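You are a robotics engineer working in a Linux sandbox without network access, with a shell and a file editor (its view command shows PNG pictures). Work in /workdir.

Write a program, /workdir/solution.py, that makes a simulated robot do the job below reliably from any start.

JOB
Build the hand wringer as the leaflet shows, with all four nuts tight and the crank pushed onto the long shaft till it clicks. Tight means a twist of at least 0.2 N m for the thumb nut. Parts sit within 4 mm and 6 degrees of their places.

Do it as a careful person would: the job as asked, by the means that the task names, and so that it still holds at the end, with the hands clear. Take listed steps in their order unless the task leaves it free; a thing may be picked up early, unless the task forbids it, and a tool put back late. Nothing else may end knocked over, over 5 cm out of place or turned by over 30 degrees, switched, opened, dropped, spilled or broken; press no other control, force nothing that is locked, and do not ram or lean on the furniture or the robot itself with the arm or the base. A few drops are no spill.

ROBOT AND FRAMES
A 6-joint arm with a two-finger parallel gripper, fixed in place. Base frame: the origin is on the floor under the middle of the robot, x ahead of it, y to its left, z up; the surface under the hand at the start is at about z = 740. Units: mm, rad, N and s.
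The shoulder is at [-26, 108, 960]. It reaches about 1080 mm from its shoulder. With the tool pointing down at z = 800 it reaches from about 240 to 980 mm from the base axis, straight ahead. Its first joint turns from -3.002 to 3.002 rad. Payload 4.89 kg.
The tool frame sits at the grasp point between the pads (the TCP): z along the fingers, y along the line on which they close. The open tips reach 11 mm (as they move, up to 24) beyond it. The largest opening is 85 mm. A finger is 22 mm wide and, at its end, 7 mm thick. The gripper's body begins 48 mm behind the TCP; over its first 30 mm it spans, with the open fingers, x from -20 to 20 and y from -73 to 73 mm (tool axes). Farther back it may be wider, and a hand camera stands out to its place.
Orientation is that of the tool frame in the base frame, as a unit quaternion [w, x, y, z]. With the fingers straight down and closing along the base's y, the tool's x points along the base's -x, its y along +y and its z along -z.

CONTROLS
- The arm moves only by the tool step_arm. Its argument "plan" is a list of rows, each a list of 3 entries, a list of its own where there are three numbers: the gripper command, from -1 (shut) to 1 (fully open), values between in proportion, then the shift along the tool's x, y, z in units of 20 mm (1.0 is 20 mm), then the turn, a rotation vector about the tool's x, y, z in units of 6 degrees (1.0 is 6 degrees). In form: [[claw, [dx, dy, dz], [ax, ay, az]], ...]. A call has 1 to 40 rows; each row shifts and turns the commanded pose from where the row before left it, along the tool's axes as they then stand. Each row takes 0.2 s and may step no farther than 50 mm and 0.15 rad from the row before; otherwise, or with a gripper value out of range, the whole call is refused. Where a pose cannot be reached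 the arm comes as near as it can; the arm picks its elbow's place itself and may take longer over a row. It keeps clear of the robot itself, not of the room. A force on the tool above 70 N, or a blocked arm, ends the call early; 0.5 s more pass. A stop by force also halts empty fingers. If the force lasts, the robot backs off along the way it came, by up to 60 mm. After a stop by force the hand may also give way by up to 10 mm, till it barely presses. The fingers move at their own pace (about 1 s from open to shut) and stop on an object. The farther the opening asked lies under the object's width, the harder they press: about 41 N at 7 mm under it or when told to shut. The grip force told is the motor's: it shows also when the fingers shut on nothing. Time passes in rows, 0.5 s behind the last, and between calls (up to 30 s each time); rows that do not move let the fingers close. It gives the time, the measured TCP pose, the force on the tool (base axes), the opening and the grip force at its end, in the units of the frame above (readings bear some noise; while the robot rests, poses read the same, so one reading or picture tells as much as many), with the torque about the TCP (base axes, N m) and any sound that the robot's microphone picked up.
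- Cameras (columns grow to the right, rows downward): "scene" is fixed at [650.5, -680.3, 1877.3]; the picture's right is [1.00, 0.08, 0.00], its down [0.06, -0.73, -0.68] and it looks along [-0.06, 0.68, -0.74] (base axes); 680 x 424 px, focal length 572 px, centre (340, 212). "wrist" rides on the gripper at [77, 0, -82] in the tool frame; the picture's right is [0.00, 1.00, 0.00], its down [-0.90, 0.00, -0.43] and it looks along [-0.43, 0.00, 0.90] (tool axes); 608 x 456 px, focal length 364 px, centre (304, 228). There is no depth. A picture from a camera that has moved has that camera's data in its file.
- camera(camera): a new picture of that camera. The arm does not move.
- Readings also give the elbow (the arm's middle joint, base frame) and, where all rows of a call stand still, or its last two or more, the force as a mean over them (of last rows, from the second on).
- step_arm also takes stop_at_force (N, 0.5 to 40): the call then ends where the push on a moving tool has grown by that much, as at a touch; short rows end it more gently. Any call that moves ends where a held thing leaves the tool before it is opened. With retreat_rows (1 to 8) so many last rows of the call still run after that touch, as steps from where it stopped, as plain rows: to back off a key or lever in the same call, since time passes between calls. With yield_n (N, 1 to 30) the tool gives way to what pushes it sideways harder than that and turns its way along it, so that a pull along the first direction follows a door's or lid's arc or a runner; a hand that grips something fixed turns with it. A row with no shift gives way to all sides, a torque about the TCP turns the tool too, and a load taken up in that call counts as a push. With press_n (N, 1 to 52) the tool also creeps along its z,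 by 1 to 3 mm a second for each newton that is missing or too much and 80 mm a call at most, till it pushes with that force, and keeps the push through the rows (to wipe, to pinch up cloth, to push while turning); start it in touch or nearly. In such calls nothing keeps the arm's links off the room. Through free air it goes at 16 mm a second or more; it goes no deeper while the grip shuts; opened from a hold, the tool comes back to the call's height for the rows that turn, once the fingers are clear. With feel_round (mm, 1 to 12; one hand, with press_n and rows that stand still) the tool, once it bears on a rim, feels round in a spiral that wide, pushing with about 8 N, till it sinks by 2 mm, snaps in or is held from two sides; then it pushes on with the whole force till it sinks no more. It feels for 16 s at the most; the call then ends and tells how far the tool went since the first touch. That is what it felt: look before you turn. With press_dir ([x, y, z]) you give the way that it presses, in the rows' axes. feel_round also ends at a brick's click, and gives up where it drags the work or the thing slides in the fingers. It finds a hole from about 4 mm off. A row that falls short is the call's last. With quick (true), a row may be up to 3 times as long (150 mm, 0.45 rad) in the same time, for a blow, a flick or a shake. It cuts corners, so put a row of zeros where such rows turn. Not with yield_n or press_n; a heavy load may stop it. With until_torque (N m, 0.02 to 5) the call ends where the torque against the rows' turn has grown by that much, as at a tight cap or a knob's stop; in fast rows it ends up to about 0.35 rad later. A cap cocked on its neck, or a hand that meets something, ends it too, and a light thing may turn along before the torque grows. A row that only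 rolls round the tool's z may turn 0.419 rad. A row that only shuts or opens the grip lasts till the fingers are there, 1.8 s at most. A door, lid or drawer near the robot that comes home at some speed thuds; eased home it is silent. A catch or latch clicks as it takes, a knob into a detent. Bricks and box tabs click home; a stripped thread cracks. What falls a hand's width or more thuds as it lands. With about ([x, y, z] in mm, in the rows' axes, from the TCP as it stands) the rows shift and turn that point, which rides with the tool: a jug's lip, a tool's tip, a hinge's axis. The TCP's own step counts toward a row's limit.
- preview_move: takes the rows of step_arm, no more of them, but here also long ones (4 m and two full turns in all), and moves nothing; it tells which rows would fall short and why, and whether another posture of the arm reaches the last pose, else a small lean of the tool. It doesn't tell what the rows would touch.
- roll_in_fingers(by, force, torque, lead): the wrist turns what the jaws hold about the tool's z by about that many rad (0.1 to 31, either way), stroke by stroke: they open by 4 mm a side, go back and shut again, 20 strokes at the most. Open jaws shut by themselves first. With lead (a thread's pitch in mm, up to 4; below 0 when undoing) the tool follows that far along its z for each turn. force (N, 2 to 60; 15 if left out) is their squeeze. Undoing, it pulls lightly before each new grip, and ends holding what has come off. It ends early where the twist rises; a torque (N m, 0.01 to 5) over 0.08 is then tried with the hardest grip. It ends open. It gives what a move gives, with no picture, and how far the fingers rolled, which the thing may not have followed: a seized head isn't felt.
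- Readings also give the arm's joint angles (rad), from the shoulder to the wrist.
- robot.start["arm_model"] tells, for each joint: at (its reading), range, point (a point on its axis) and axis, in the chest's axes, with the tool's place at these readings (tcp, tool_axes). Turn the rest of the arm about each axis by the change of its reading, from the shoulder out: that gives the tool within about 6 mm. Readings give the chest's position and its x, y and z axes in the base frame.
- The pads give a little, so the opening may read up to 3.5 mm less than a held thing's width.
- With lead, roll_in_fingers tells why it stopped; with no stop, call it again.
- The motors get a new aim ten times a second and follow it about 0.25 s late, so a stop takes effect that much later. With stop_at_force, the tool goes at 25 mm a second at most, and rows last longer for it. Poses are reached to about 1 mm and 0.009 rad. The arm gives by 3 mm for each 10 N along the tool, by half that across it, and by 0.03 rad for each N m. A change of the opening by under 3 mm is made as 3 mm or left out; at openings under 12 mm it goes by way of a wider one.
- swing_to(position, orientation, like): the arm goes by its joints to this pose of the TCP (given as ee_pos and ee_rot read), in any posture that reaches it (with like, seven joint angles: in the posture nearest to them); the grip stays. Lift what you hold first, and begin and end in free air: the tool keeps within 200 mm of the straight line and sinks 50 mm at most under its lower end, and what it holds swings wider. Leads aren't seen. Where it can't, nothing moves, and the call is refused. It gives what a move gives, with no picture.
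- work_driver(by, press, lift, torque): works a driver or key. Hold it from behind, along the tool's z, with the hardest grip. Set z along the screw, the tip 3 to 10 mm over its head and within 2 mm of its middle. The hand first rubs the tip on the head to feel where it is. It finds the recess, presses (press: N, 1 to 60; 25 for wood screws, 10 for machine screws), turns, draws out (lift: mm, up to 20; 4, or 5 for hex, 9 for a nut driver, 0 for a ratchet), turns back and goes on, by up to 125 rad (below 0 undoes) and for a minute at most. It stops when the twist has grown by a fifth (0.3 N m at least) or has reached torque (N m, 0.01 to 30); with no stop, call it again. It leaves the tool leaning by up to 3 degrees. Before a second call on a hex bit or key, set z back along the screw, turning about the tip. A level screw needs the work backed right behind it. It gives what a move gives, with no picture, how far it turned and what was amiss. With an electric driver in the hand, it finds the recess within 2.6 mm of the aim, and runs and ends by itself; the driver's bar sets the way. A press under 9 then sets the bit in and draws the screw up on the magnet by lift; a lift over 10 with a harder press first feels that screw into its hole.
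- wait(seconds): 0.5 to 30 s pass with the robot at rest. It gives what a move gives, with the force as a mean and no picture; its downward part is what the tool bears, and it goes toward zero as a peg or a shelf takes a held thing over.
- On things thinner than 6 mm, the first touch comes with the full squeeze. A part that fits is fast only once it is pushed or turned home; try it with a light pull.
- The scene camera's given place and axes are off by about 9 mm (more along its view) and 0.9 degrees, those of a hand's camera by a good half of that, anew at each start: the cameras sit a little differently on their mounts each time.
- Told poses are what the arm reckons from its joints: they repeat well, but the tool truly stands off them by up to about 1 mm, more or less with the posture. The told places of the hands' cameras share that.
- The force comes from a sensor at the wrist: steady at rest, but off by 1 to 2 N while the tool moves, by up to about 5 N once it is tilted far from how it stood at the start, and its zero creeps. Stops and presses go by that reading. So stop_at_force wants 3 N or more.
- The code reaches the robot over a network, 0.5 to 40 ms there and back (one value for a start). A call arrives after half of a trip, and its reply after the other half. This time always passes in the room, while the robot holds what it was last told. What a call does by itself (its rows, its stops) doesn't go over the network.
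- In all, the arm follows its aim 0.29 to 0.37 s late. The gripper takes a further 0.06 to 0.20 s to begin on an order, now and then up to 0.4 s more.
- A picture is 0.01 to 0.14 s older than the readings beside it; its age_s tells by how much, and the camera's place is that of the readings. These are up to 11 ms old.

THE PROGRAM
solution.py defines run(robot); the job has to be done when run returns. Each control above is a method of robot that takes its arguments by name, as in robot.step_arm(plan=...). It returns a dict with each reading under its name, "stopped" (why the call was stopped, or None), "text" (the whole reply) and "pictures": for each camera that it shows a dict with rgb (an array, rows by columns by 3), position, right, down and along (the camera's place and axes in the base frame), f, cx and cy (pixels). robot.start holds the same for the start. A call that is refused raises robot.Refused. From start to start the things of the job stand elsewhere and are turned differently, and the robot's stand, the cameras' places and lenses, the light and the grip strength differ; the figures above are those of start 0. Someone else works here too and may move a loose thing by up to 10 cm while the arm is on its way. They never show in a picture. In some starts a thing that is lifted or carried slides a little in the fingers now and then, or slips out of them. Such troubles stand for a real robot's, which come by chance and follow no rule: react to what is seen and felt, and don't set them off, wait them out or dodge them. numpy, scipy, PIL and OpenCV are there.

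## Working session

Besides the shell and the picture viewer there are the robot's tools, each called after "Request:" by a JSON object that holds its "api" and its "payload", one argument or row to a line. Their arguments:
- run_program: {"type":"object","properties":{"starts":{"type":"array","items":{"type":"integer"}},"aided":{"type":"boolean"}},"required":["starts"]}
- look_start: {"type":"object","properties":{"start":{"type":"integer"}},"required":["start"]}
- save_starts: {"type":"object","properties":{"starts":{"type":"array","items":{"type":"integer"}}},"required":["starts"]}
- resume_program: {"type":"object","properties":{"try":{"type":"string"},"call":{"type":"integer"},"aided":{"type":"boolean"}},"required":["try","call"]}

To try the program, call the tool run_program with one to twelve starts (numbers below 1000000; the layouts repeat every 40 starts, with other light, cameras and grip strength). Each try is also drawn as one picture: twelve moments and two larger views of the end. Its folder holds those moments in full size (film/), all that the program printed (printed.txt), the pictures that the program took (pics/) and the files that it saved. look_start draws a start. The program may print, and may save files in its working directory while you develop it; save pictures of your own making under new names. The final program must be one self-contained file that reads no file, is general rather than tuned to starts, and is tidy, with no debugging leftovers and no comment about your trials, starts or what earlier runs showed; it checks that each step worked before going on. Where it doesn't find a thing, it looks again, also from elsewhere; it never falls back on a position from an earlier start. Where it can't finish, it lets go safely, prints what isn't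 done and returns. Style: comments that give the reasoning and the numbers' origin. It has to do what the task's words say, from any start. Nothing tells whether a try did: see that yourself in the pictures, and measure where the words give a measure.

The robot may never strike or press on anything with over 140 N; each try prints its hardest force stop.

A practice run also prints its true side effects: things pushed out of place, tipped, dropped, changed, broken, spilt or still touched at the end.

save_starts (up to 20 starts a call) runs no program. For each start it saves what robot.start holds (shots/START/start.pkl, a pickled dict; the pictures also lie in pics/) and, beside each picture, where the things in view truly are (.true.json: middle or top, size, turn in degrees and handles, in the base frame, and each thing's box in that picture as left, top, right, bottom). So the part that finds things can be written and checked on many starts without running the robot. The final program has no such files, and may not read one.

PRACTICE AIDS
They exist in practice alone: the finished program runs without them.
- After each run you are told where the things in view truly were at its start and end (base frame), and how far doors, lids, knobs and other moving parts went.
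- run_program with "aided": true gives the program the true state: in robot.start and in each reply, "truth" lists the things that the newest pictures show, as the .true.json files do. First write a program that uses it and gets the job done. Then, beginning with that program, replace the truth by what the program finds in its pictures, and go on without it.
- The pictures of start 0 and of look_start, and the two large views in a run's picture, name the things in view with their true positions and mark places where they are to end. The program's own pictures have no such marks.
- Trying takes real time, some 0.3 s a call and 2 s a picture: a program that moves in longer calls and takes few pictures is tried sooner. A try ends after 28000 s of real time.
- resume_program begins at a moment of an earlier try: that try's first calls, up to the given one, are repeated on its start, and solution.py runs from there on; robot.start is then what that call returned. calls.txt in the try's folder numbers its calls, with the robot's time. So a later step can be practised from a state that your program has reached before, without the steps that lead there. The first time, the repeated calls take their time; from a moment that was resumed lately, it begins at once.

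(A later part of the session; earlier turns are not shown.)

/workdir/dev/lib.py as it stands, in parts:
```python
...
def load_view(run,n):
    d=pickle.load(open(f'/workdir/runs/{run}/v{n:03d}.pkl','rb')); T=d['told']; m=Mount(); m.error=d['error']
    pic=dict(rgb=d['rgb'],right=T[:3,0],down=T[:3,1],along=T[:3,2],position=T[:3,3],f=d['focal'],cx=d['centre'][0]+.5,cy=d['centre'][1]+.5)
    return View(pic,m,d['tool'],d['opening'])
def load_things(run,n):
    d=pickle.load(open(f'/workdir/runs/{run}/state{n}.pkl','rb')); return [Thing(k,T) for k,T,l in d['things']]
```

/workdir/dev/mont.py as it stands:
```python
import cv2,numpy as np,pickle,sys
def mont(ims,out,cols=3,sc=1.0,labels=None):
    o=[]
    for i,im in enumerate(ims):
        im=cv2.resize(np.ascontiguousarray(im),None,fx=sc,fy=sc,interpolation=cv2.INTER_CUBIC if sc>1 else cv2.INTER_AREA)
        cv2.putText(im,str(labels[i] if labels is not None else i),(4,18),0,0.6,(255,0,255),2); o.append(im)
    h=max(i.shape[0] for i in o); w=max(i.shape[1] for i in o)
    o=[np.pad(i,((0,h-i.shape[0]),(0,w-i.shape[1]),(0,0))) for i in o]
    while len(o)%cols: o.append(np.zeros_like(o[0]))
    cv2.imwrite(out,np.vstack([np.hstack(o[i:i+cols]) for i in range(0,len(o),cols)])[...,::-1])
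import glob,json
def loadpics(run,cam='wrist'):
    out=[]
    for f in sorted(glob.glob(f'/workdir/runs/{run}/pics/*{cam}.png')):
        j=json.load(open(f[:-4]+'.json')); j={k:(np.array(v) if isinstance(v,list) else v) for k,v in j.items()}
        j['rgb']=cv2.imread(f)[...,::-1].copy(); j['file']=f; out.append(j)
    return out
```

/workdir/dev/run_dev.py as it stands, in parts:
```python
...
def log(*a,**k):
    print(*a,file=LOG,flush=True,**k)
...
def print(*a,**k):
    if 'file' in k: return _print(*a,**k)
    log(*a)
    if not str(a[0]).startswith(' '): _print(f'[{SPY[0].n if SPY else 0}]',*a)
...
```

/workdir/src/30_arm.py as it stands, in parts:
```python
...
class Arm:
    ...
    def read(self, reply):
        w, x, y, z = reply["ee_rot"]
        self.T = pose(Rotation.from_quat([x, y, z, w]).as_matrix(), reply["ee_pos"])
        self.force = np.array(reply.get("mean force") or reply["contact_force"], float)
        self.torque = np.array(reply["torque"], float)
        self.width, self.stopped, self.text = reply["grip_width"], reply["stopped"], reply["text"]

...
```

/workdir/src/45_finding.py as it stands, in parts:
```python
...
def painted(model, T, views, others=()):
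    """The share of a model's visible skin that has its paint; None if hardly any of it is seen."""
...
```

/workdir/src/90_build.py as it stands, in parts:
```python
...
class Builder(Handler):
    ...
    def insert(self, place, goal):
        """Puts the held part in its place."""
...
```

```bash
cd /workdir; awk '/^#(4[4-9]|5[0-9]|6[0-3]) /,0' runs/022_start2/log.txt | sed -n '8,26p' | cut -c1-330; echo ......; grep -n -B7 -A4 "^#214 " runs/022_start2/log.txt | cut -c1-330
```

```text
   down to 26.1 26 [-0.33 -0.14  0.13]
#49 t124 step 1  [505.1 533.9 869.1] F [-0.1 -0.3  0.2] M [ 0.07 -0.01  0.  ] w 30.2 0.0  err [-0.2  0.6  0.2] [-0.1  0.   0. ]
#50 t125 step 2  [505.1 533.9 869.1] F [ 0.  -0.3  0.2] M [0.04 0.04 0.01] w 30.2 0.1  err [-0.2  0.5  0.2] [-0.1  0.   0. ]
#51 t129 step 14  [ 505.8  533.4 1002.7] F [-0.5 -0.2 -0.7] M [ 0.05 -0.05 -0.01] w 30.2 0.1  err [0.2 0.3 0.8] [-0.1  0.1  0. ]
#52 camera 14
      fit 14 ['lower block'] 0.84 d [ 0.2  -0.24 -1.11] [-0.01  0.13 -0.89]
   check [ 0.  -0.3  1.1] [-0.1  0.1  0.9] 0.84
STATE state2.pkl after call 52
===== right lower block
  TAKE lower block [ 41. -98.   0.] lean 0 across [0. 1. 0.] cost 0.1
#53 t135 step 22  [550.3 351.5 842.9] F [-0.  -0.2 -0.1] M [ 0.05 -0.03  0.01] w 27.4 0.1  err [0.2 0.4 0.2] [-0.2  0.2 -0.1]
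#54 camera 15
      fit 15 ['lower block'] 0.84 d [-0.12  0.03 -0.  ] [-0.   0.   0.1]
      fit 15 ['middle block'] 0.78 d [-0.19 -0.   -0.  ] [-0.    0.    0.11]
      fit 15 ['upper block'] 0.81 d [-0.03  0.14 -0.  ] [-0.    0.    0.08]
      fit 15 ['buffer'] 0.83 d [-0.14  0.24 -0.  ] [-0.01  0.06 12.66]
      fit 15 ['nut'] 0.8 d [-0.22  0.   -0.  ] [-0.    0.    0.18]
#55 t137 step 6  [550.5 351.5 797.9] F [-0.3 -0.  -0.5] M [ 0.   -0.07  0.01] w 27.4 0.0  err [0.3 0.5 0.2] [-0.2  0.2 -0. ]
#56 t140 step 10 {'stop_at_force': 8} [551.2 351.8 767.6] F [-0.   0.2  0.3] M [-0.04 -0.02  0.03] w 27.4 0.0  err [0.9 0.7 0. ] [-0.2  0.2 -0. ]
......
355-      fit 43 ['buffer'] 0.84 d [-0.08  0.2   0.  ] [-0.02  0.01 -5.92]
356-      fit 43 ['nut'] 0.81 d [-0.23  0.1   0.  ] [-0.02  0.01 -4.18]
357-#209 t501 step 5  [481.6 226.9 796.5] F [-0.2  0.5  0.7] M [-0.09 -0.06  0.  ] w 38.5 0.1  err [ 0.5 -0.1 -0.3] [ 0.1 -0.1 -0. ]
358-#210 t504 step 10 {'stop_at_force': 8} [481.9 226.9 767. ] F [-0.4  0.2  0.3] M [-0.05 -0.09  0.  ] w 38.5 0.1  err [ 0.7 -0.1  0. ] [ 0.1 -0.1 -0. ]
359-#211 t506 step 1  [481.9 226.9 767.1] F [-0.5  0.2  0.5] M [-0.06 -0.06  0.01] w 18.4 21.4  err [ 0.6 -0.1  0.1] [ 0.1 -0.  -0. ]
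360-#212 t507 step 3  [481.9 226.9 767.1] F [-0.4  0.2  0.4] M [-0.02 -0.05  0.01] w 18.4 21.7  err [ 0.5 -0.1  0.1] [ 0.1 -0.  -0. ]
361-#213 t510 step 8  [481.6 226.7 801.5] F [-0.2 -0.1 -0.3] M [ 0.   -0.01 -0.02] w 18.4 21.9  err [ 0.6 -0.3 -0.4] [ 0.1 -0.1 -0. ]
362:#214 t512 step 32  [481.2 226.7 949.8] F [-0.4 -0.2 -0.3] M [ 0.   -0.04 -0.02] w 12.2 0.1 heard: thud | stopped in row 7: the held thing left the tool; the commanded pose is now the measured one Trouble: the part has left the fingers.
363-#215 t515 step 7 {'stop_at_force': 10} [480.9 226.5 989.5] F [-0.6  0.1 -0.2] M [-0.02 -0.09 -0.03] w 12.2 0.0  err [-0.1 -0.  -0.1] [-0.  0. -0.]
364-#216 t517 step 8  [ 449.1  209.4 1012.8] F [-0.6  0.1  0.3] M [-0.06 -0.05  0.01] w 85.3 0.1  err [0.3 0.2 0.3] [-0.  -0.   0.1]
365-#217 camera 44
366-      fit 44 ['buffer'] 0.82 d [-0.39 -0.2  -0.07] [  3.6   -0.02 -19.34]
```

```bash
cd /workdir && for s in 1 2 7; do echo "== $s"; grep -E "^   (round|crank)" runs/022_start$s/log.txt | cut -c1-150 | head -16; done; echo; grep -h "check" runs/022_start[12]/log.txt | cut -c1-70 | paste - - 
```

```text
== 1
   round [None, None, None, None] [np.float64(5.51), np.float64(5.51), np.float64(5.51), np.float64(5.51)]
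   round [None, 89, 75, None] [np.float64(6.01), np.float64(5.76), np.float64(5.72), np.float64(6.01)]
   round [None, 91, 35, None] [np.float64(6.51), np.float64(6.01), np.float64(5.82), np.float64(6.51)]
   round [27, 1, 39, 51] [np.float64(6.58), np.float64(6.01), np.float64(5.93), np.float64(6.65)]
   round [42, 1, 43, 13] [np.float64(6.7), np.float64(6.02), np.float64(6.04), np.float64(6.69)]
   round [4, 2, 45, 18] [np.float64(6.71), np.float64(6.02), np.float64(6.17), np.float64(6.74)]
   round [2, 2, 0, 20] [np.float64(6.72), np.float64(6.03), np.float64(6.17), np.float64(6.79)]
   crank [-0.5 -0.6 -0.2] [ 0.8  0.  -0.1] 0.79
== 2
   round [None, None, None, None] [np.float64(5.52), np.float64(5.52), np.float64(5.52), np.float64(5.52)]
   round [None, None, None, None] [np.float64(6.02), np.float64(6.01), np.float64(6.02), np.float64(6.02)]
   round [29, 27, 67, 14] [np.float64(6.1), np.float64(6.09), np.float64(6.2), np.float64(6.06)]
   round [21, 57, 27, 13] [np.float64(6.15), np.float64(6.25), np.float64(6.28), np.float64(6.09)]
   round [22, 13, 29, 14] [np.float64(6.22), np.float64(6.28), np.float64(6.36), np.float64(6.13)]
   round [23, 14, 31, 16] [np.float64(6.28), np.float64(6.32), np.float64(6.44), np.float64(6.17)]
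   round [23, 14, 1, 17] [np.float64(6.34), np.float64(6.36), np.float64(6.45), np.float64(6.22)]
   crank [ 1.4  0.7 -0.5] [ 0.3  0.3 -0.1] 0.75
== 7
   round [None, None, None, None] [np.float64(5.51), np.float64(5.51), np.float64(5.51), np.float64(5.51)]
   round [115, 133, None, 76] [np.float64(5.83), np.float64(5.88), np.float64(6.01), np.float64(5.72)]
   round [26, 27, 28, 42] [np.float64(5.91), np.float64(5.96), np.float64(6.09), np.float64(5.84)]
   round [26, 36, 30, 8] [np.float64(5.98), np.float64(6.06), np.float64(6.17), np.float64(5.86)]
   round [27, 38, 32, 5] [np.float64(6.05), np.float64(6.16), np.float64(6.26), np.float64(5.87)]
   round [28, 38, 33, 5] [np.float64(6.13), np.float64(6.27), np.float64(6.35), np.float64(5.89)]
   round [27, 39, 34, 6] [np.float64(6.21), np.float64(6.38), np.float64(6.44), np.float64(5.91)]
   round [28, 39, 34, 7] [np.float64(6.28), np.float64(6.48), np.float64(6.54), np.float64(5.93)]
   round [28, 39, 35, 7] [np.float64(6.36), np.float64(6.59), np.float64(6.63), np.float64(5.95)]
   round [28, 1, 36, 7] [np.float64(6.44), np.float64(6.59), np.float64(6.73), np.float64(5.96)]
   round [29, 1, 37, 8] [np.float64(6.52), np.float64(6.6), np.float64(6.84), np.float64(5.99)]
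   round [28, 1, 2, 8] [np.float64(6.6), np.float64(6.6), np.float64(6.84), np.float64(6.01)]
   round [29, 1, 37, 8] [np.float64(6.68), np.float64(6.6), np.float64(6.95), np.float64(6.03)]
   round [29, 39, 39, 8] [np.float64(6.76), np.float64(6.71), np.float64(7.05), np.float64(6.05)]
   round [29, 2, 131, 9] [np.float64(6.84), np.float64(6.72), np.float64(7.42), np.float64(6.08)]
   round [29, 39, 43, 9] [np.float64(6.92), np.float64(6.83), np.float64(7.54), np.float64(6.1)]

   check [-0.1  0.5  1.3] [-0.2 -0.5  0.3] 0.81	   check [0.  1.2 1.3] [-0.2  0.1 -0.2] 0.83
   check [-0.2 -0.1 -0. ] [-0.1 -0.2 -0.8] 0.85	   check [ 0.  -1.2  2.9] [ 0.5 -0.4  0. ] 0.8
   check [2.  0.7 0.8] [-0.2 -0.5  0. ] 0.8	   check [-0.9  0.6  1. ] [-0.  -0.1 -0.1] 0.84
   check [0.3 0.2 0.1] [-0.2  0.  -0.1] 0.84	   check [-0.7  0.4  1.3] [ 0.4 -0.6  0.1] 0.78
   check [ 0.2  0.3 -1.2] [-1.  -0.1  0.2] 0.83	   check [-0.1 -1.  -0.9] [-0.   0.4  0.3] 0.83
   check [-1.5  0.8  1. ] [-0.9 -0.3 -0. ] 0.81	   check [ 0.   0.9 -1. ] [-0.7 -1.  -0.1] 0.82
   check [-0.4  0.2  0.3] [ 0.2 -0.2 -0.2] 0.81	   check [-0.6  0.7  2.7] [-0.8 -1.2 -0.2] 0.8
   check [-1.3  1.   2.9] [-0.7 -0.5 -0.1] 0.83	   check [-0.8  0.7  1.9] [-0.5 -0.3 -0.2] 0.8
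   check [-0.7  0.7  2.4] [-0.8 -0.8 -0.2] 0.81	   check [-0.4  0.6  2.5] [-0.6 -1.   0.1] 0.83
   check [0.3 1.3 0.6] [ 0.  -0.4 -0.1] 0.81	   check [ 0.  -0.3  1.1] [-0.1  0.1  0.9] 0.84
   check [-0.4 -0.3  1.3] [-0.3  0.2 -0.5] 0.84	   check [ 1.2 -0.6  2.4] [ 0.4  0.3 -0. ] 0.76
   check [ 0.4 -0.3  2. ] [-0.   0.2 -0.3] 0.83	   check [0.2 0.1 1.1] [ 0.1 -0.1 -0.2] 0.81
   check [0.7 0.9 0.1] [-0.2 -0.2  0.1] 0.8	   check [ 0.3  1.2 -2.8] [ 0.8 -0.8 -0. ] 0.81
   check [-0.4  0.8 -1.6] [0.6 0.5 0.2] 0.8	   check [ 1.2  0.7 -3.1] [ 0.6 -0.5 -0.3] 0.8
   check [ 0.3  0.8 -1.6] [ 2.   0.6 -0.4] 0.81	   check [-0.9  0.1 -0.9] [ 0.5 -1.   0. ] 0.8
   check [-0.2  0.2 -2. ] [ 1.1 -1.2 -0.3] 0.81	   check [-0.2  0.5 -0.8] [-0.5  0.2 -0.1] 0.79
   check [-0.2 -0.4  2.2] [ 1.2 -0.9  0. ] 0.81	   check [-1.1 -0.2  1.4] [-0.1 -0.2  0.1] 0.8
   check [-0.3  0.1 -0.2] [ 0.4 -0.2  0. ] 0.8	   check [-0.8 -0.8  3.6] [ 1.5 -0.8  0.1] 0.81
   check [0.4 0.5 0.4] [ 1.7 -0.5  0.3] 0.78	
```

```bash
cd /workdir && for s in 1 2 3 7; do ls -l --time-style=full-iso runs/022_start$s/{v001.pkl,log.txt,film.png,solution.py,state0.pkl,state8.pkl} 2>/dev/null | awk '{print $7,$9}'; done; ls -l --time-style=full-iso runs/021_start4/{log.txt,film.png} runs/014_start4/{v001.pkl,log.txt}| awk '{print $6,$7,$9}'
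```

```text
00:00:00.000000000 runs/022_start1/film.png
23:05:05.735272560 runs/022_start1/log.txt
21:58:14.702390145 runs/022_start1/solution.py
21:59:09.183914338 runs/022_start1/state0.pkl
22:07:10.788362474 runs/022_start1/state8.pkl
21:58:21.299883946 runs/022_start1/v001.pkl
00:00:00.000000000 runs/022_start2/film.png
22:46:13.104934972 runs/022_start2/log.txt
21:58:16.024894005 runs/022_start2/solution.py
21:59:12.109045087 runs/022_start2/state0.pkl
22:06:47.247842406 runs/022_start2/state8.pkl
21:58:22.152050395 runs/022_start2/v001.pkl
00:00:00.000000000 runs/022_start3/film.png
22:06:21.507721326 runs/022_start3/log.txt
21:58:14.803812266 runs/022_start3/solution.py
21:59:05.644617174 runs/022_start3/state0.pkl
21:58:20.763422136 runs/022_start3/v001.pkl
00:00:00.000000000 runs/022_start7/film.png
23:58:46.199993570 runs/022_start7/log.txt
21:58:07.790237835 runs/022_start7/solution.py
21:58:57.323495825 runs/022_start7/state0.pkl
22:06:39.028445738 runs/022_start7/state8.pkl
21:58:15.208675069 runs/022_start7/v001.pkl
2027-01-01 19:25:39.335260369 runs/014_start4/log.txt
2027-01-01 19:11:40.399622345 runs/014_start4/v001.pkl
1970-01-01 00:00:00.000000000 runs/021_start4/film.png
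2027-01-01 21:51:49.843679655 runs/021_start4/log.txt
```

```bash
cd /workdir && for s in 1 2; do for n in 0 4 8 11 12 13 14 15 _tighten 16; do f=runs/022_start$s/state$n.pkl; echo -n "$n $(date -r $f +%H:%M:%S) "; grep -A4 "STATE state$n.pkl" runs/022_start$s/log.txt | grep -o -m1 "^#[0-9]* t[0-9]*"; done; done; grep -n -A22 "STATE state_tighten" runs/022_start7/log.txt | tail -1 >/dev/null; awk '/^#(70[0-9]|71[0-9]|72[0-9]) /' runs/022_start7/log.txt | cut -c1-250
```

```text
0 21:59:09 #17 t50
4 22:03:10 #95 t237
8 22:07:10 #177 t440
11 22:28:52 #351 t916
12 22:30:08 #370 t960
13 22:34:08 #426 t1145
14 22:38:14 #482 t1325
15 22:42:45 #538 t1510
_tighten 22:46:08 #592 t1693
16 23:03:24 #834 t2320
0 21:59:12 #17 t50
4 22:03:14 #99 t248
8 22:06:47 #183 t445
11 22:12:02 #258 t628
12 22:13:04 #279 t678
13 22:15:57 #333 t858
14 22:18:59 #389 t1046
15 22:22:07 #443 t1231
_tighten 22:25:43 #499 t1415
16 22:45:02 #736 t2020
#700 t1899 step 32 {'until_torque': 0.38} [ 763.4 -382.7  955.5] F [1.4 0.9 0.4] M [-0.05  0.06 -0.11] w 23.9 33.8 stopped in row 12: the torque grew by the amount asked; the commanded pose is now the measured one err [0. 0. 0.] [0. 0. 0.]
#701 t1900 step 1  [ 763.4 -382.7  955.5] F [0.6 0.5 0.3] M [-0.07  0.02  0.02] w 36.4 0.1  err [0. 0. 0.] [-0.   0.   0.1]
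#702 t1901 step 1  [ 763.4 -382.7  955.5] F [0.5 0.4 0.4] M [-0.05  0.03  0.02] w 36.4 0.0  err [0. 0. 0.] [-0.  0.  0.]
#703 t1903 step 4  [ 763.3 -382.7  985.6] F [ 0.3  0.5 -0.1] M [-0.06  0.05  0.02] w 36.4 0.1  err [-0.1 -0.   0.1] [-0.  0.  0.]
#704 t1907 step 19  [ 555.8 -514.7  981.2] F [0.6 0.5 0.5] M [-0.04  0.06  0.05] w 36.4 0.0  err [0.  0.  0.3] [-0.   0.  -0.3]
#705 t1910 step 9 {'stop_at_force': 8} [ 555.9 -514.9  955.4] F [0.9 0.2 0.3] M [0.01 0.07 0.04] w 36.4 0.2  err [-0.   0.1 -0.1] [-0.1  0.1  0.1]
#706 t1911 step 1  [ 556.6 -514.4  955.7] F [2.5 0.6 0.5] M [-0.06 -0.01  0.11] w 25.2 34.1  err [0.6 0.6 0.2] [-0.1 -0.   0.2]
#707 t1915 step 32 {'until_torque': 0.38} [ 557.  -514.8  955.6] F [ 1.4 -0.4 -0.1] M [-0.07  0.05 -0.01] w 24.5 33.6 stopped in row 16: the torque grew by the amount asked; the commanded pose is now the measured one err [0. 0. 0.] [0. 0. 0.]
#708 t1916 step 1  [ 557.  -514.8  955.6] F [ 0.8 -0.1 -0. ] M [-0.04  0.07  0.04] w 36.4 0.0  err [0. 0. 0.] [-0. -0.  0.]
#709 t1917 step 1  [ 557.  -514.8  955.6] F [ 0.6  0.2 -0. ] M [-0.05  0.07  0.04] w 36.4 0.1  err [0. 0. 0.] [-0.  0.  0.]
#710 t1919 step 4  [ 557.1 -514.8  986.2] F [ 0.6  0.5 -0.1] M [-0.02  0.1   0.03] w 36.4 0.1  err [ 0.1 -0.   0.4] [-0. -0.  0.]
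#711 t1923 step 19  [ 592.3 -551.6  979.9] F [0.8 0.4 0.3] M [-0.06  0.13  0.05] w 36.4 0.0  err [-0.2  0.2 -0.4] [ 0.1  0.  -0.1]
#712 t1926 step 9 {'stop_at_force': 8} [ 592.1 -551.5  955.4] F [0.6 0.4 0.3] M [-0.05  0.04  0.04] w 36.4 0.1  err [-0.4  0.3  0. ] [ 0.1  0.  -0.1]
#713 t1927 step 1  [ 593.5 -551.1  955.4] F [2.8 0.8 0.4] M [-0.04 -0.01  0.08] w 25.6 34.0  err [0.9 0.7 0. ] [ 0.  -0.1  0.1]
#714 t1931 step 32 {'until_torque': 0.38} [ 593.5 -551.4  955.6] F [ 1.   0.3 -0.2] M [-0.04  0.04  0.  ] w 24.5 33.5 stopped in row 14: the torque grew by the amount asked; the commanded pose is now the measured one err [0. 0. 0.] [0. 0. 0.]
#715 t1932 step 1  [ 593.6 -551.4  955.6] F [ 0.7  0.2 -0.1] M [0.   0.08 0.03] w 36.4 0.0  err [0. 0. 0.] [-0.   0.   0.1]
#716 t1933 step 1  [ 593.6 -551.4  955.6] F [ 0.5  0.2 -0.1] M [-0.02  0.02  0.03] w 36.4 0.1  err [0. 0. 0.] [-0.  0.  0.]
#717 t1934 step 4  [ 593.8 -551.7  985.8] F [ 0.8  0.7 -0.1] M [-0.03  0.11  0.02] w 36.4 0.0  err [ 0.2 -0.2  0.1] [-0. -0.  0.]
#718 t1939 step 19  [ 725.8 -345.7  981. ] F [0.6 0.4 0.4] M [-0.09  0.05  0.04] w 36.4 0.1  err [-0.  -0.1  0. ] [-0.  -0.1  0.2]
#719 t1941 step 9 {'stop_at_force': 8} [ 725.8 -345.4  955.1] F [0.8 0.6 0.3] M [-0.09  0.1   0.05] w 36.4 0.0  err [-0.1  0.2 -0.6] [-0.  -0.1  0.2]
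#720 t1943 step 1  [ 726.1 -345.   955.3] F [1.8 1.4 0.5] M [-0.04  0.05 -0.04] w 24.8 34.3  err [ 0.2  0.6 -0.4] [ 0.  -0.1  0. ]
#721 t1944 step 32 {'until_torque': 0.38} [ 726.1 -344.9  955.3] F [2.4 0.8 0.4] M [-0.14  0.15 -0.15] w 23.9 34.2 stopped in row 4: the torque grew by the amount asked; the commanded pose is now the measured one err [0. 0. 0.] [0. 0. 0.]
#722 t1945 step 1  [ 726.1 -344.9  955.3] F [0.8 0.4 0. ] M [-0.02  0.    0.05] w 36.4 0.0  err [0. 0. 0.] [-0. -0.  0.]
#723 t1946 step 1  [ 726.1 -344.9  955.3] F [0.6 0.4 0. ] M [-0.05  0.01  0.05] w 36.4 0.1  err [0. 0. 0.] [-0. -0.  0.]
#724 t1948 step 4  [ 726.1 -345.   985.5] F [0.5 0.6 0.1] M [-0.04  0.05  0.02] w 36.4 0.1  err [ 0.  -0.1  0.1] [-0. -0.  0.]
#725 t1950 step 7  [ 761.8 -382.4  980.3] F [0.8 0.5 0.1] M [-0.1   0.05  0.04] w 36.4 0.2  err [-0.7  0.1 -0.2] [ 0.2 -0.1  0.1]
#726 t1952 step 9 {'stop_at_force': 8} [ 762.6 -382.5  955.7] F [0.7 0.3 0.2] M [-0.05  0.05  0.04] w 36.4 0.0  err [-0.1  0.1  0.1] [ 0.2 -0.1  0.1]
#727 t1953 step 1  [ 763.2 -382.2  955.7] F [1.9 1.1 0.5] M [ 0.07 -0.07  0.03] w 25.9 33.8  err [0.5 0.3 0.1] [-0.3 -0.1  0. ]
#728 t1957 step 32 {'until_torque': 0.38} [ 763.3 -381.7  955.6] F [ 2.5 -0.3  0.1] M [ 0.    0.04 -0.03] w 24.5 33.3 stopped in row 12: the torque grew by the amount asked; the commanded pose is now the measured one err [0. 0. 0.] [0. 0. 0.]
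#729 t1958 step 1  [ 763.3 -381.7  955.6] F [0.8 0.1 0.2] M [-0.03  0.04  0.04] w 36.4 0.1  err [0. 0. 0.] [ 0.  -0.   0.1]
```

```bash
cd /workdir && grep -A12 "^#58 " runs/022_start2/log.txt | cut -c1-260; echo ....; grep -E "^#(6[2-9]|10[0-9]|11[0-9]|12[0-3]) camera|fit.*middle block|=====" runs/022_start2/log.txt | sed -n '4,26p' | cut -c1-150; echo; echo START1; awk '/===== left buffer/,/^#236/' runs/022_start1/log.txt | grep -v "fit.*\(nut\|crank\|bar\)" | cut -c1-200 | sed -n '2,32p'
```

```text
#58 t142 step 3  [551.2 351.8 767.7] F [-0.1  0.3  0.6] M [-0.06  0.    0.02] w 20.2 31.1  err [0.6 0.5 0.1] [-0.2  0.2 -0. ]
#59 t144 step 7  [551.  351.3 802.3] F [-0.4 -0.2 -0.6] M [-0.01 -0.05 -0.02] w 11.2 0.1 stopped in row 7: the held thing left the tool; the commanded pose is now the measured one Trouble: the part has left the fingers.
#60 t147 step 7 {'stop_at_force': 10} [550.7 351.4 842.6] F [-0.6  0.2 -0.7] M [-0.05 -0.06 -0.01] w 11.2 0.0  err [-0.1  0.   0.1] [0. 0. 0.]
#61 t151 step 16  [ 521.4  330.3 1011.6] F [-0.8 -0.4 -0.2] M [ 0.03 -0.1   0.01] w 85.3 0.0  err [ 0.3  0.2 -0.4] [-0.  -0.2 -0.2]
#62 camera 16
      fit 16 ['middle block'] 0.8 d [0.09 0.34 0.02] [ 0.01 -0.   -0.08]
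      fit 16 ['upper block'] 0.82 d [0.06 0.11 0.01] [-0.02  0.    0.13]
      fit 16 ['upper block'] 0.82 d [-0.06 -0.08 -0.01] [ 0.05 -0.   -0.25]
      fit 16 ['buffer'] 0.83 d [0.35 0.14 0.06] [  2.21  -0.04 -12.04]
      fit 16 ['buffer'] 0.81 d [0.21 0.02 0.04] [  3.09  -0.05 -16.82]
      fit 16 ['top bar'] 0.78 d [0.3  0.06 0.05] [-0.04  0.    0.19]
      fit 16 ['nut'] 0.82 d [ 0.43 -0.02  0.08] [  2.38  -0.04 -12.97]
      fit 16 ['nut'] 0.82 d [0.32 0.17 0.06] [ 1.78 -0.03 -9.71]
....
===== right lower block
      fit 15 ['middle block'] 0.78 d [-0.19 -0.   -0.  ] [-0.    0.    0.11]
#62 camera 16
      fit 16 ['middle block'] 0.8 d [0.09 0.34 0.02] [ 0.01 -0.   -0.08]
      fit 16 ['middle block'] 0.79 d [0.07 0.14 0.01] [ 0.01 -0.   -0.04]
      fit 16 ['middle block'] 0.8 d [0.06 0.13 0.01] [-0.    0.    0.02]
===== right lower block
#64 camera 17
      fit 17 ['middle block'] 0.73 d [-0.33  0.1   0.  ] [0.   0.   0.04]
===== drive roller
===== left middle block
#100 camera 23
      fit 23 ['middle block'] 0.83 d [-0.5   0.14  0.  ] [-0.   -0.   -0.01]
#107 camera 24
      fit 24 ['middle block'] 0.76 d [-0.31 -0.08 -0.16] [ 0.06 -0.18 -0.29]
#118 camera 25
      fit 25 ['middle block'] 0.83 d [-0.05 -0.53 -2.02] [-0.11  0.12  0.31]
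===== right middle block
#120 camera 26
      fit 26 ['middle block'] 0.0 d [0. 0. 0.] [0. 0. 0.]
      fit 26 ['middle block'] 0.0 d [0. 0. 0.] [0. 0. 0.]
      fit 26 ['middle block'] 0.0 d [-0.07  0.1  -0.01] [ 0. -0. -0.]
      fit 26 ['middle block'] 0.3 d [-0.76 -1.48 -0.13] [ 1.65 -0.03 -9.18]

START1
  TAKE buffer [195.  44.   0.] lean 0 across [0. 1. 0.] cost 0.0
#203 t504 step 15  [ 484.6 -477.2  841.6] F [-0.7 -0.1  0.6] M [-0.01 -0.08  0.02] w 38.3 0.1  err [-0.2 -0.8 -0.4] [ 0.1 -0.3  0.1]
#204 camera 37
      fit 37 ['buffer'] 0.84 d [-0.13 -0.09 -0.  ] [ 0.   -0.01  1.59]
#205 t506 step 5  [ 485.  -477.1  797.4] F [-0.6 -0.2  0.6] M [ 0.07 -0.04  0.01] w 38.3 0.2  err [ 0.2 -0.6 -0. ] [ 0.2 -0.2  0.2]
#206 t509 step 10 {'stop_at_force': 8} [ 485.1 -477.   767.7] F [-0.9  0.   0.8] M [ 0.02 -0.09  0.05] w 38.3 0.1  err [ 0.3 -0.5  0.2] [ 0.1 -0.2  0.2]
#207 t511 step 1  [ 485.1 -477.   767.9] F [-1.   0.1  1. ] M [ 0.03 -0.11  0.05] w 18.3 31.4  err [ 0.2 -0.5  0.3] [ 0.2 -0.2  0.2]
#208 t513 step 3  [ 485.1 -477.   767.9] F [-1.   0.1  0.9] M [ 0.01 -0.11  0.03] w 18.3 31.7  err [ 0.2 -0.4  0.3] [ 0.1 -0.2  0.2]
#209 t515 step 7  [ 485.  -476.1  803.1] F [-0.6  0.2  0.4] M [-0.03 -0.06  0.  ] w 18.3 32.3  err [0.2 0.2 0.5] [ 0.1 -0.2  0.2]
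#210 t524 step 39  [ 696.9 -244.8  993.5] F [-0.4 -0.2  0.6] M [ 0.06 -0.05  0.03] w 18.3 31.9  err [-0.5 -0.2  0.7] [-0.1 -0.2 -0. ]
#211 camera 38
      fit 38 ['buffer'] 0.79 d [-2.55  0.48  2.84] [ 0.07 -0.56  0.01]
      fit 38 ['upper block'] 0.83 d [1.06 0.6  0.  ] [0. 0. 0.]
#212 t526 step 6  [ 674.2 -221.2  995.2] F [-0.6  0.1  0.5] M [ 0.04 -0.1  -0.01] w 18.3 31.9  err [-0.1 -0.3  0.3] [ 0.1 -0.1 -0. ]
#213 t529 step 14 {'stop_at_force': 10} [ 674.6 -220.7  939.8] F [-0.7  0.1  0.8] M [-0.04 -0.08  0.03] w 18.3 31.5  err [0.2 0.1 0. ] [ 0.1 -0.1 -0. ]
#214 t532 step 10 {'stop_at_force': 7} [ 674.3 -220.5  934. ] F [-0.9  0.2  3. ] M [-0.03 -0.12  0.03] w 18.3 31.4  err [-0.1  0.3  1.2] [ 0.1 -0.2 -0. ]
   down to 8.2 7 [-0.94  0.15  3.01]
#215 t534 step 13 {'stop_at_force': 7} [ 674.3 -220.6  934. ] F [-0.6  0.1  1.6] M [-0.04 -0.12  0.02] w 18.3 31.3 stopped in row 5: F err [-0.1  0.2  0.1] [ 0.1 -0.1 -0. ]
   down to 8.2 0 [-0.6  0.1  1.6]
#216 t540 step 26  [ 674.8 -220.3  934. ] F [ 0.4 -0.7  4.8] M [-0.04 -0.13 -0.01] w 18.3 31.4  err [0.4 0.5 1.6] [-0.2 -0.1  0.2]
#217 t541 step 12 {'stop_at_force': 7} [ 674.8 -220.4  934.1] F [-0.6  0.2  1.4] M [-0.03 -0.11  0.01] w 18.3 31.6 stopped in row 5: F err [0.4 0.4 0.2] [-0.2  0.   0.2]
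   down to 8.3 0 [-0.6  0.2  1.4]
#218 t547 step 26  [ 674.9 -220.6  934. ] F [ 0.9 -0.2  5.4] M [-0.02 -0.11  0.01] w 18.3 31.6  err [0.5 0.2 1.6] [-0.  -0.2  0.2]
#219 t549 step 12 {'stop_at_force': 7} [ 674.5 -220.6  934.1] F [-0.6  0.1  1.5] M [-0.01 -0.15  0.01] w 18.3 31.9 stopped in row 6: F err [0.1 0.2 0.2] [-0.2 -0.2  0.2]
   down to 8.3 0 [-0.6  0.1  1.5]
#220 t556 step 26  [ 674.9 -221.3  933.6] F [ 1.9 -2.6  4.9] M [-0.1  -0.16  0.  ] w 18.8 25.4  err [ 0.5 -0.5  1.3] [-0.1 -0.4  0.1]
#221 t557 step 12 {'stop_at_force': 7} [ 675.2 -221.6  933.4] F [ 0.8 -0.8  1.2] M [-0.07 -0.06  0.01] w 18.8 25.4 stopped in row 6: F err [ 0.7 -0.7  0.1] [ 0.1 -0.2  0.1]
   down to 7.6 0 [ 0.8 -0.8  1.2]
#222 t561 step 15  [ 672.9 -220.5  994.6] F [-0.9 -0.2  0.2] M [ 0.04 -0.13 -0.01] w 18.8 25.5  err [-1.2  0.3 -0.1] [ 0.1 -0.1  0.1]
#223 t565 step 16  [ 695.2 -243.5  994.2] F [-0.9  0.1  0.6] M [-0.02 -0.1   0.02] w 18.8 25.5  err [-0.7 -0.3 -0.2] [ 0.1 -0.1  0.1]
#224 camera 39
```

```bash
cd /workdir && cat > dev/t17.py <<'E'
from lib import *
ims=[cv2.imread('/workdir/runs/022_start1/fit038.jpg')[...,::-1],cv2.imread('/workdir/runs/022_start2/fit017.jpg')[...,::-1]]
v=load_view('022_start1',38); ims.append(cv2.resize(np.uint8(255*(v.rgb[220:410,180:430]/255.)**0.6),(912,684),interpolation=cv2.INTER_CUBIC))
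ims.append(cv2.imread('/workdir/runs/022_start2/fit016.jpg')[...,::-1])
mont(ims,'/workdir/view/a.png',2,0.9)
th=load_things('022_start2',2)
for n in (16,17):
  v=load_view('022_start2',n)
  for t in th:
    if t.kind=='middle block': print(n,t.T[:3,3],painted(t.model,t.T,[v],[o for o in th if o is not t]))
E
cd dev && python t17.py
```

```text
16 [498.64 305.45 738.79] 0.69124347
16 [414.59 368.19 738.79] 0.79215497
17 [498.64 305.45 738.79] 0.0881937
17 [414.59 368.19 738.79] None
```

View /workdir/view/a.png

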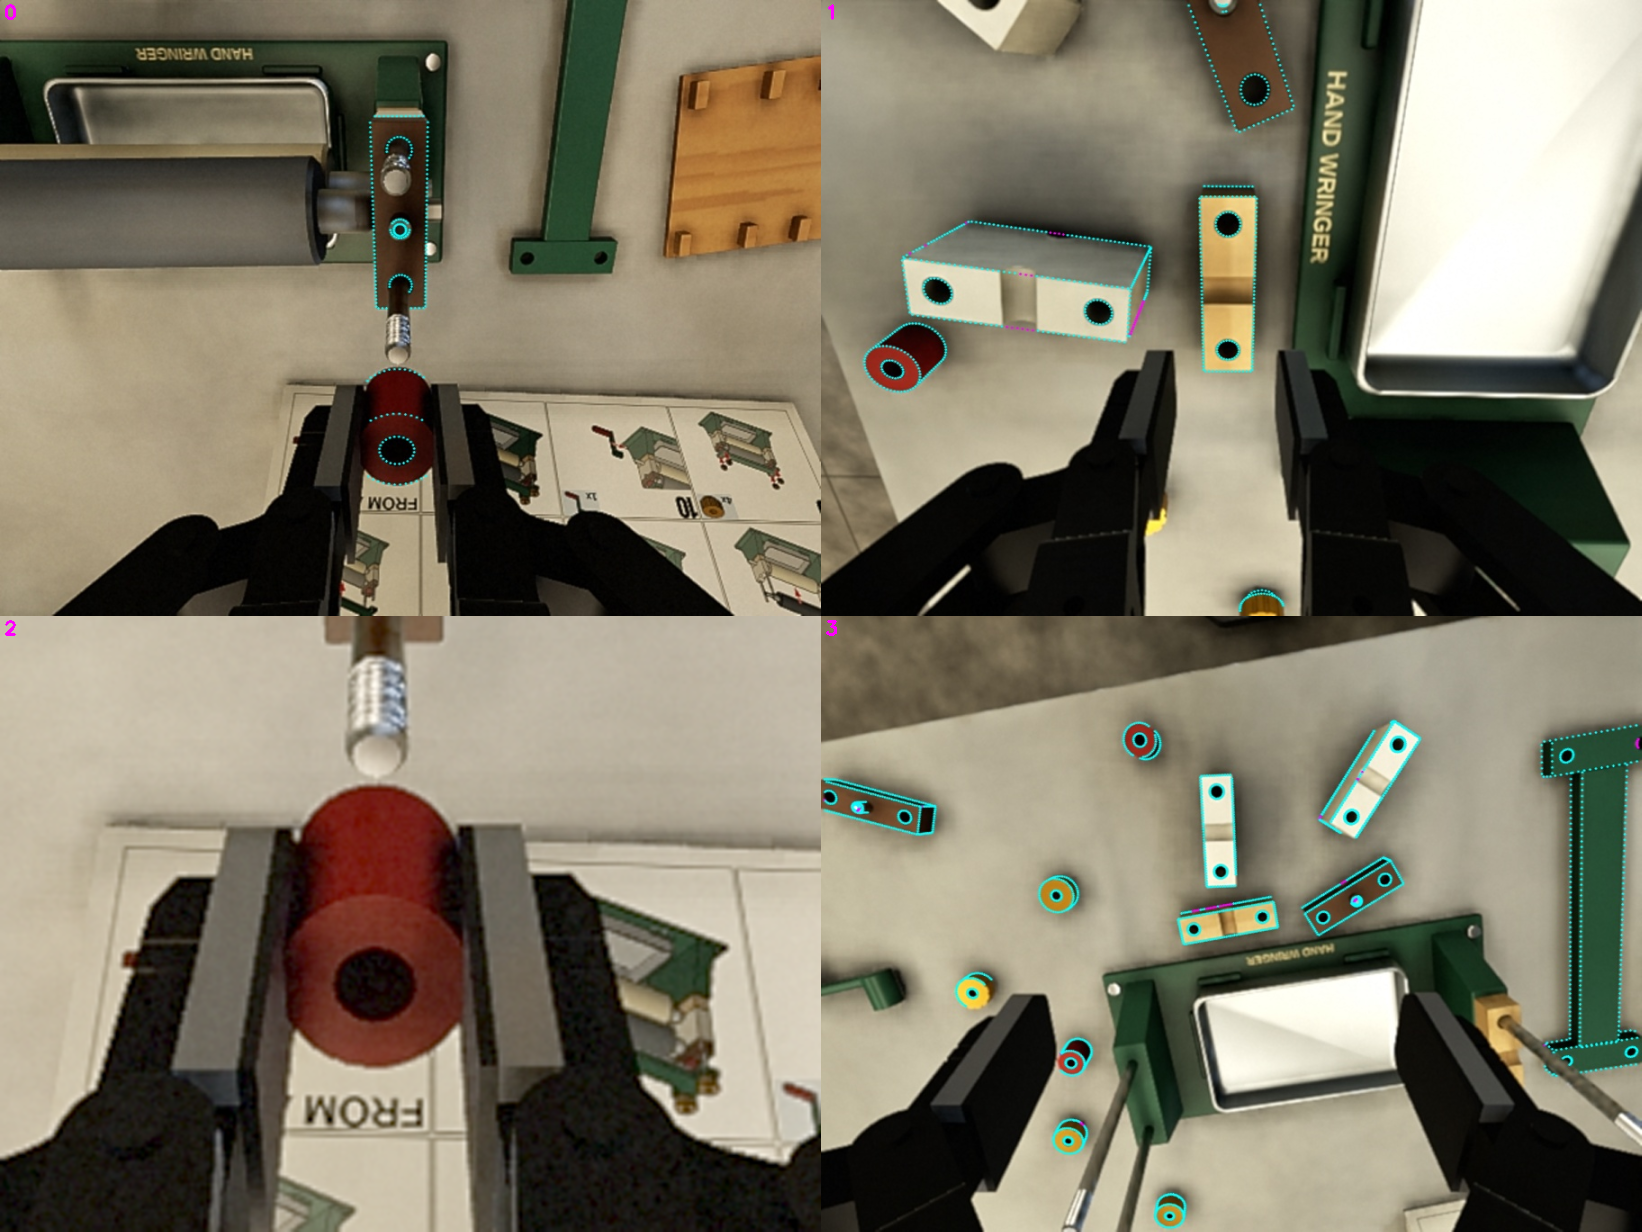

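```bash
cd /workdir && cat > dev/inhand.py <<'E'
import re,sys,glob,collections
out=collections.defaultdict(list)
for f in sorted(sum([glob.glob(f'/workdir/runs/{a}*/log.txt') for a in sys.argv[1:]],[])):
    L=open(f).read().split('\n'); kind=None; first=False; s=f.split('start')[1].split('/')[0]
    for i,l in enumerate(L):
        m=re.match(r'  TAKE ([a-z ]+) \[.*lean (-?\d+)',l)
        if m: kind=m[1]; cams=0; lean=m[2]
        if 'camera' in l and kind:
            cams+=1
            if cams==2:
                m=re.match(r".*\['(.*)'\] ([\d.]+) d \[(.*?)\] \[(.*?)\]",L[i+1])
                if m and m[1]==kind:
                    d=[float(x) for x in m[3].split()]; r=[float(x) for x in m[4].split()]
                    out[kind].append(f's{s}:{d[0]:.1f},{d[1]:.1f},{d[2]:.1f}/{r[1]:.0f}°')
for k,v in out.items(): print(k,' '.join(v))
E
python dev/inhand.py 022; grep -c "26  \[" runs/022_start*/log.txt; echo; awk '/===== drip pan/,/^#53/' runs/022_start3/log.txt | grep -v "fit.*\(nut\|crank\|bar\|block\|buffer\)" | cut -c1-190 | tail -24
```

```text
pan s1:0.3,0.5,1.8/0° s2:-1.8,1.0,3.6/-3° s3:1.3,0.1,-0.7/1° s3:-3.8,-0.2,3.3/-7° s7:1.3,0.0,3.8/1°
lower block s1:-0.6,1.1,0.7/-0° s1:-0.5,1.2,0.5/-0° s2:-0.2,0.2,0.6/-1° s2:-0.8,0.8,0.8/-0° s7:-1.4,-0.4,1.6/-0° s7:-1.4,-0.5,1.4/-0°
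drive roller s1:2.4,0.3,1.0/1° s2:-0.1,-0.1,0.1/0° s7:0.8,-0.1,-2.7/-3°
middle block s1:-0.2,0.9,-0.2/-0° s1:-0.2,1.4,-0.2/-0° s2:-0.3,-0.1,-0.2/-0° s2:0.0,0.9,-0.3/-0° s7:-0.3,-0.4,0.8/-0° s7:0.1,0.1,0.7/0°
pressure roller s1:2.3,0.0,-0.3/0° s2:0.2,0.3,0.7/0° s7:-0.4,-1.1,1.2/1°
upper block s1:-0.5,-0.2,0.8/-0° s1:-0.5,0.4,0.1/-0° s2:-1.5,0.7,2.2/-1° s2:-0.9,-0.9,-0.0/1° s7:-1.7,-1.9,2.6/-1° s7:-0.3,-0.6,1.3/0°
buffer s1:-2.5,0.5,2.8/-1° s1:-2.5,0.1,2.6/-1° s1:-2.7,0.3,-0.3/-1° s1:-2.2,-0.3,1.8/-1° s2:-0.4,-0.2,-0.1/-0° s2:-1.8,0.0,1.2/-2° s2:-2.5,0.3,3.5/-1° s7:-2.5,-0.0,3.2/-1° s7:-3.1,-0.7,3.1/-1°
top bar s1:0.1,0.0,-1.6/-1° s2:-0.3,0.5,2.2/1° s7:-0.8,-0.6,1.2/0°
nut s1:-0.6,1.6,-0.6/-3° s1:0.3,1.0,-1.1/-1° s1:-0.5,0.4,0.2/-2° s1:0.5,1.1,-1.6/-1° s2:-0.8,0.1,0.4/-2° s2:-1.2,0.8,1.3/-1° s2:-1.1,1.2,1.1/-1° s2:0.8,1.1,-1.3/0° s7:-1.1,-0.5,1.0/-2° s7:-0.9,-1.6,0.2/-1° s7:-1.1,-1.9,0.8/-2° s7:-0.7,-1.9,0.3/-1°
crank s1:-0.0,0.2,-0.8/-0° s2:0.0,-0.2,-0.9/-2° s7:-0.2,-0.5,-0.5/-1°
runs/022_start1/log.txt:35
runs/022_start2/log.txt:13
runs/022_start3/log.txt:2
runs/022_start7/log.txt:18

#191 camera 85
#192 t456 step 16  [ 838.8  201.5 1061.3] F [ 0.9 -0.3 -0.2] M [ 0.06  0.13 -0.01] w 84.9 0.1  err [ 0.5 -0.5  0.1] [-0.   0.  -0.2]
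#193 camera 86
#194 t466 step 22  [ 232.7  610.9 1061.7] F [0.8 0.1 0.3] M [0.03 0.15 0.  ] w 84.9 0.0  err [ 0.1 -0.1  0.1] [-0.   0.3  0. ]
#195 camera 87
#196 t469 step 13  [ 378.4  307.4 1061.2] F [0.8 0.2 0.4] M [-0.01  0.1   0.  ] w 84.9 0.0  err [ 0.4 -0.1 -0. ] [-0.2  0.1  0.3]
#197 camera 88
#198 t472 step 12  [ 582.6   87.9 1061.3] F [0.8 0.2 0.5] M [-0.05  0.08  0.01] w 84.9 0.0  err [-0.1 -0.2  0. ] [-0.1  0.2 -0.2]
#199 camera 89
#200 t476 step 13  [ 848.1  -99.5 1047.5] F [ 0.3  0.5 -0. ] M [-0.09  0.03  0.01] w 84.9 0.0  err [ 0.2 -0.  -0. ] [ 0.1  0.1 -0.1]
#201 camera 90
#202 t478 step 10  [954.4  35.1 992.3] F [-1.2  0.9 -1. ] M [-0.08 -0.22 -0.1 ] w 84.9 0.0  err [-0.2 -0.3 -0.5] [-0.1  0.1 -0. ]
#203 camera 91
#204 t482 step 12  [876.4 307.3 993. ] F [-1.3  1.1 -1. ] M [-0.06 -0.18 -0.12] w 84.9 0.0  err [-0.3 -0.4  0.1] [-0.1 -0.2 -0.3]
#205 camera 92
#206 t485 step 11  [ 752.4  495.  1048. ] F [0.3 0.2 0. ] M [ 0.02  0.06 -0.02] w 84.9 0.1  err [ 0.2 -0.2  0.1] [ 0.1 -0.  -0.2]
#207 camera 93
#208 t490 step 25  [ 393.1  771.4 1047.8] F [0.5 0.2 0.1] M [-0.04  0.07 -0.01] w 84.9 0.2  err [-0.2 -0.5  0.1] [-0.  -0.1  0. ]
#209 camera 94
#210 t497 step 29  [ 696.8  412.6 1061.2] F [ 0.7 -0.2 -0.3] M [-0.02  0.11 -0.03] w 84.9 0.0  err [ 0.1 -0.2 -0. ] [ 0.1 -0.1  0.1]
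#211 camera 95
===== drip pan
Trouble: the pan is not found.
Giving up: the pan is not found.
```

```bash
cd /workdir && sed -n '1,/^#52 /p' runs/022_start3/log.txt | awk '/===== drip pan/,0' | grep -v "fit.*\(nut\|crank\|bar\|block\|buffer\)" | cut -c1-170 | sed -n '2p;13,60p'; python - <<'E'
import sys; sys.path.insert(0,'/workdir/dev')
from mont import *
import glob
fs=sorted(glob.glob('/workdir/runs/022_start3/fit*.jpg'))[:6]; print(fs)
mont([cv2.imread(f)[...,::-1] for f in fs[2:6]],'/workdir/view/a.png',2,0.85)
E
```

```text
  TAKE pan [285. 214.   0.] lean -20 across [-1. -0. -0.] cost 0.55
#25 camera 10
      fit 10 ['pan'] 0.62 d [ 1.29  0.06 -0.67] [ 0.38  0.88 -0.36]
#26 t62 step 7 {'stop_at_force': 6} [942.4 252.7 778.5] F [-0.   0.  -1.7] M [-0.08  0.04  0.01] w 2.7 25.5  err [-0.6 -0.  -0.7] [-0.2  0.   0.1]
#27 t65 step 13 {'stop_at_force': 4} [942.7 252.7 772.5] F [0.9 0.  0.6] M [-0.05  0.12 -0.01] w 2.7 25.3 stopped in row 10: F err [-0.2 -0.  -0. ] [-0.1  0.1  0.1]
#28 t66 step 1  [942.6 252.7 772.5] F [0.3 0.1 0.1] M [-0.04  0.01 -0.01] w 22.8 0.0  err [-0.3 -0.  -0. ] [-0.1  0.1  0.1]
#29 t67 step 2  [942.6 252.7 772.5] F [0.2 0.  0.1] M [-0.03  0.03 -0.02] w 22.8 0.1  err [-0.2 -0.  -0. ] [-0.   0.1  0.1]
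#30 t69 step 5  [926.4 256.2 814.4] F [-0.   0.2 -1. ] M [-0.04 -0.04 -0.04] w 22.8 0.1  err [-0.5  0.4 -0.1] [-0.   0.1  0.1]
  TAKE pan [300. 130.   0.] lean -6 across [-0. -1. -0.] cost 0.1
#31 t74 step 18  [915.4 329.  846.6] F [-0.2  0.3 -0.1] M [-0.01 -0.02 -0.05] w 22.8 0.0  err [-0.3  0.2 -0. ] [ 0.3 -0.   0.1]
#32 camera 11
      fit 11 ['pan'] 0.79 d [-0.59 -0.34  0.07] [ 0.02 -0.    0.14]
#33 t76 step 6  [917.3 334.  801.7] F [-0.4  0.5 -0.1] M [-0.04 -0.07 -0.03] w 22.8 0.0  err [ 0.   0.  -0.1] [ 0.2 -0.1  0.1]
#34 t78 step 10 {'stop_at_force': 8} [917.8 337.  772.2] F [-0.1  0.5  0.1] M [-0.06 -0.01 -0.02] w 22.8 0.1  err [-0.1 -0.   0.1] [ 0.2 -0.1  0.1]
#35 t80 step 1  [917.8 337.  772.3] F [-0.   0.3  0.2] M [-0.06  0.   -0.06] w 2.7 25.4  err [-0.1 -0.   0.2] [-0.2 -0.1  0.1]
#36 t81 step 3  [917.8 337.  772.3] F [0.1 0.3 0.2] M [-0.05 -0.03 -0.07] w 2.7 25.7  err [-0.1 -0.   0.2] [-0.2 -0.1  0. ]
#37 t83 step 7  [917.4 336.8 807.1] F [-0.4  0.4 -1.4] M [-0.05  0.02 -0.02] w 2.7 25.6  err [-0.5 -0.2  0.1] [-0.2 -0.1  0.1]
#38 t92 step 40  [694.3 484.5 930.1] F [ 0.2 -0.3 -1.2] M [ 0.1  -0.02  0.  ] w 2.7 26.1  #39 t94 step 6  [694.9 484.7 854.8] F [ 0.2  0.3 -1.1] M [-0.01  0.    0.02] w 2
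#40 camera 12
      fit 12 ['pan'] 0.75 d [-3.75 -0.23  3.28] [-0.01 -6.72 -0.48]
#41 t96 step 4  [695.1 484.4 858.4] F [-0.1  0.3 -1.1] M [ 0.01 -0.03  0.  ] w 2.7 25.9  err [ 0.1  0.1 -0.2] [ 0.1 -0.  -0.1]
#42 t100 step 16 {'stop_at_force': 10} [695.4 484.  791.1] F [ 0.3  0.4 -1. ] M [-0.03 -0.01 -0.01] w 2.7 25.8  err [ 0.4 -0.3 -0.5] [ 0.1  0.  -0.1]
#43 t103 step 13 {'stop_at_force': 7} [695.8 484.2 784.1] F [-0.1  0.2  0.6] M [-0.07 -0.01 -0.01] w 2.7 25.4 stopped in row 12: F err [ 0.7 -0.1 -0. ] [-0.3 -0.3 -0.1]
   down to 0.5 0 [-0.1  0.2  0.6]
#44 t104 step 1  [695.8 484.2 784.1] F [0.2 0.2 0.4] M [-0.05  0.06 -0.01] w 12.9 0.0  err [ 0.6 -0.1 -0. ] [-0.2 -0.3 -0. ]
#45 t105 step 2  [695.8 484.2 784.1] F [0.3 0.3 0.3] M [-0.05  0.   -0.02] w 12.9 0.0  err [ 0.5 -0.1 -0. ] [-0.2 -0.2 -0. ]
#46 t108 step 10  [694.6 484.2 868.8] F [0.1 0.3 0.2] M [-0.04 -0.01 -0.01] w 12.9 0.2  err [-0.4  0.   0.1] [-0.3 -0.3 -0.1]
#47 camera 13
      fit 13 ['pan'] 0.81 d [ 1.76  0.58 -4.24] [0.65 2.4  0.36]
   check [-0.8  1.6  4.3] [ 1.3  2.2 -0.4] 0.81
#48 t114 step 26  [662.3 432.6 943.7] F [ 0.9 -0.   0.4] M [ 0.02  0.15 -0.03] w 12.9 0.1  err [-0.2  0.5  0. ] [-0.1 -0.2  0. ]
#49 camera 14
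   check [-0.8  2.   4.7] [ 1.8  1.9 -0.4] 0.82
#50 t118 step 19  [644.5 451.4 944.6] F [0.6 0.2 0.6] M [0.01 0.06 0.03] w 12.9 0.1  err [-0.2  0.7  0.8] [-0.  -0.3  0.1]
#51 camera 15
   check [-0.8  2.   4.6] [ 1.9  2.  -0.4] 0.83
Trouble: the drip pan is not on its seat.
#52 t121 step 11  [ 614.4  429.8 1012.4] F [ 0.7 -0.   0.6] M [ 0.01  0.12 -0.01] w 84.9 0.0  err [-0.2  0.8 -0.4] [-0.1 -0.2 -0.1]
['/workdir/runs/022_start3/fit009.jpg', '/workdir/runs/022_start3/fit010.jpg', '/workdir/runs/022_start3/fit011.jpg', '/workdir/runs/022_start3/fit012.jpg', '/workdir/runs/022_start3/fit013.jpg', '/workdir/runs/022_start3/fit016.jpg']
```

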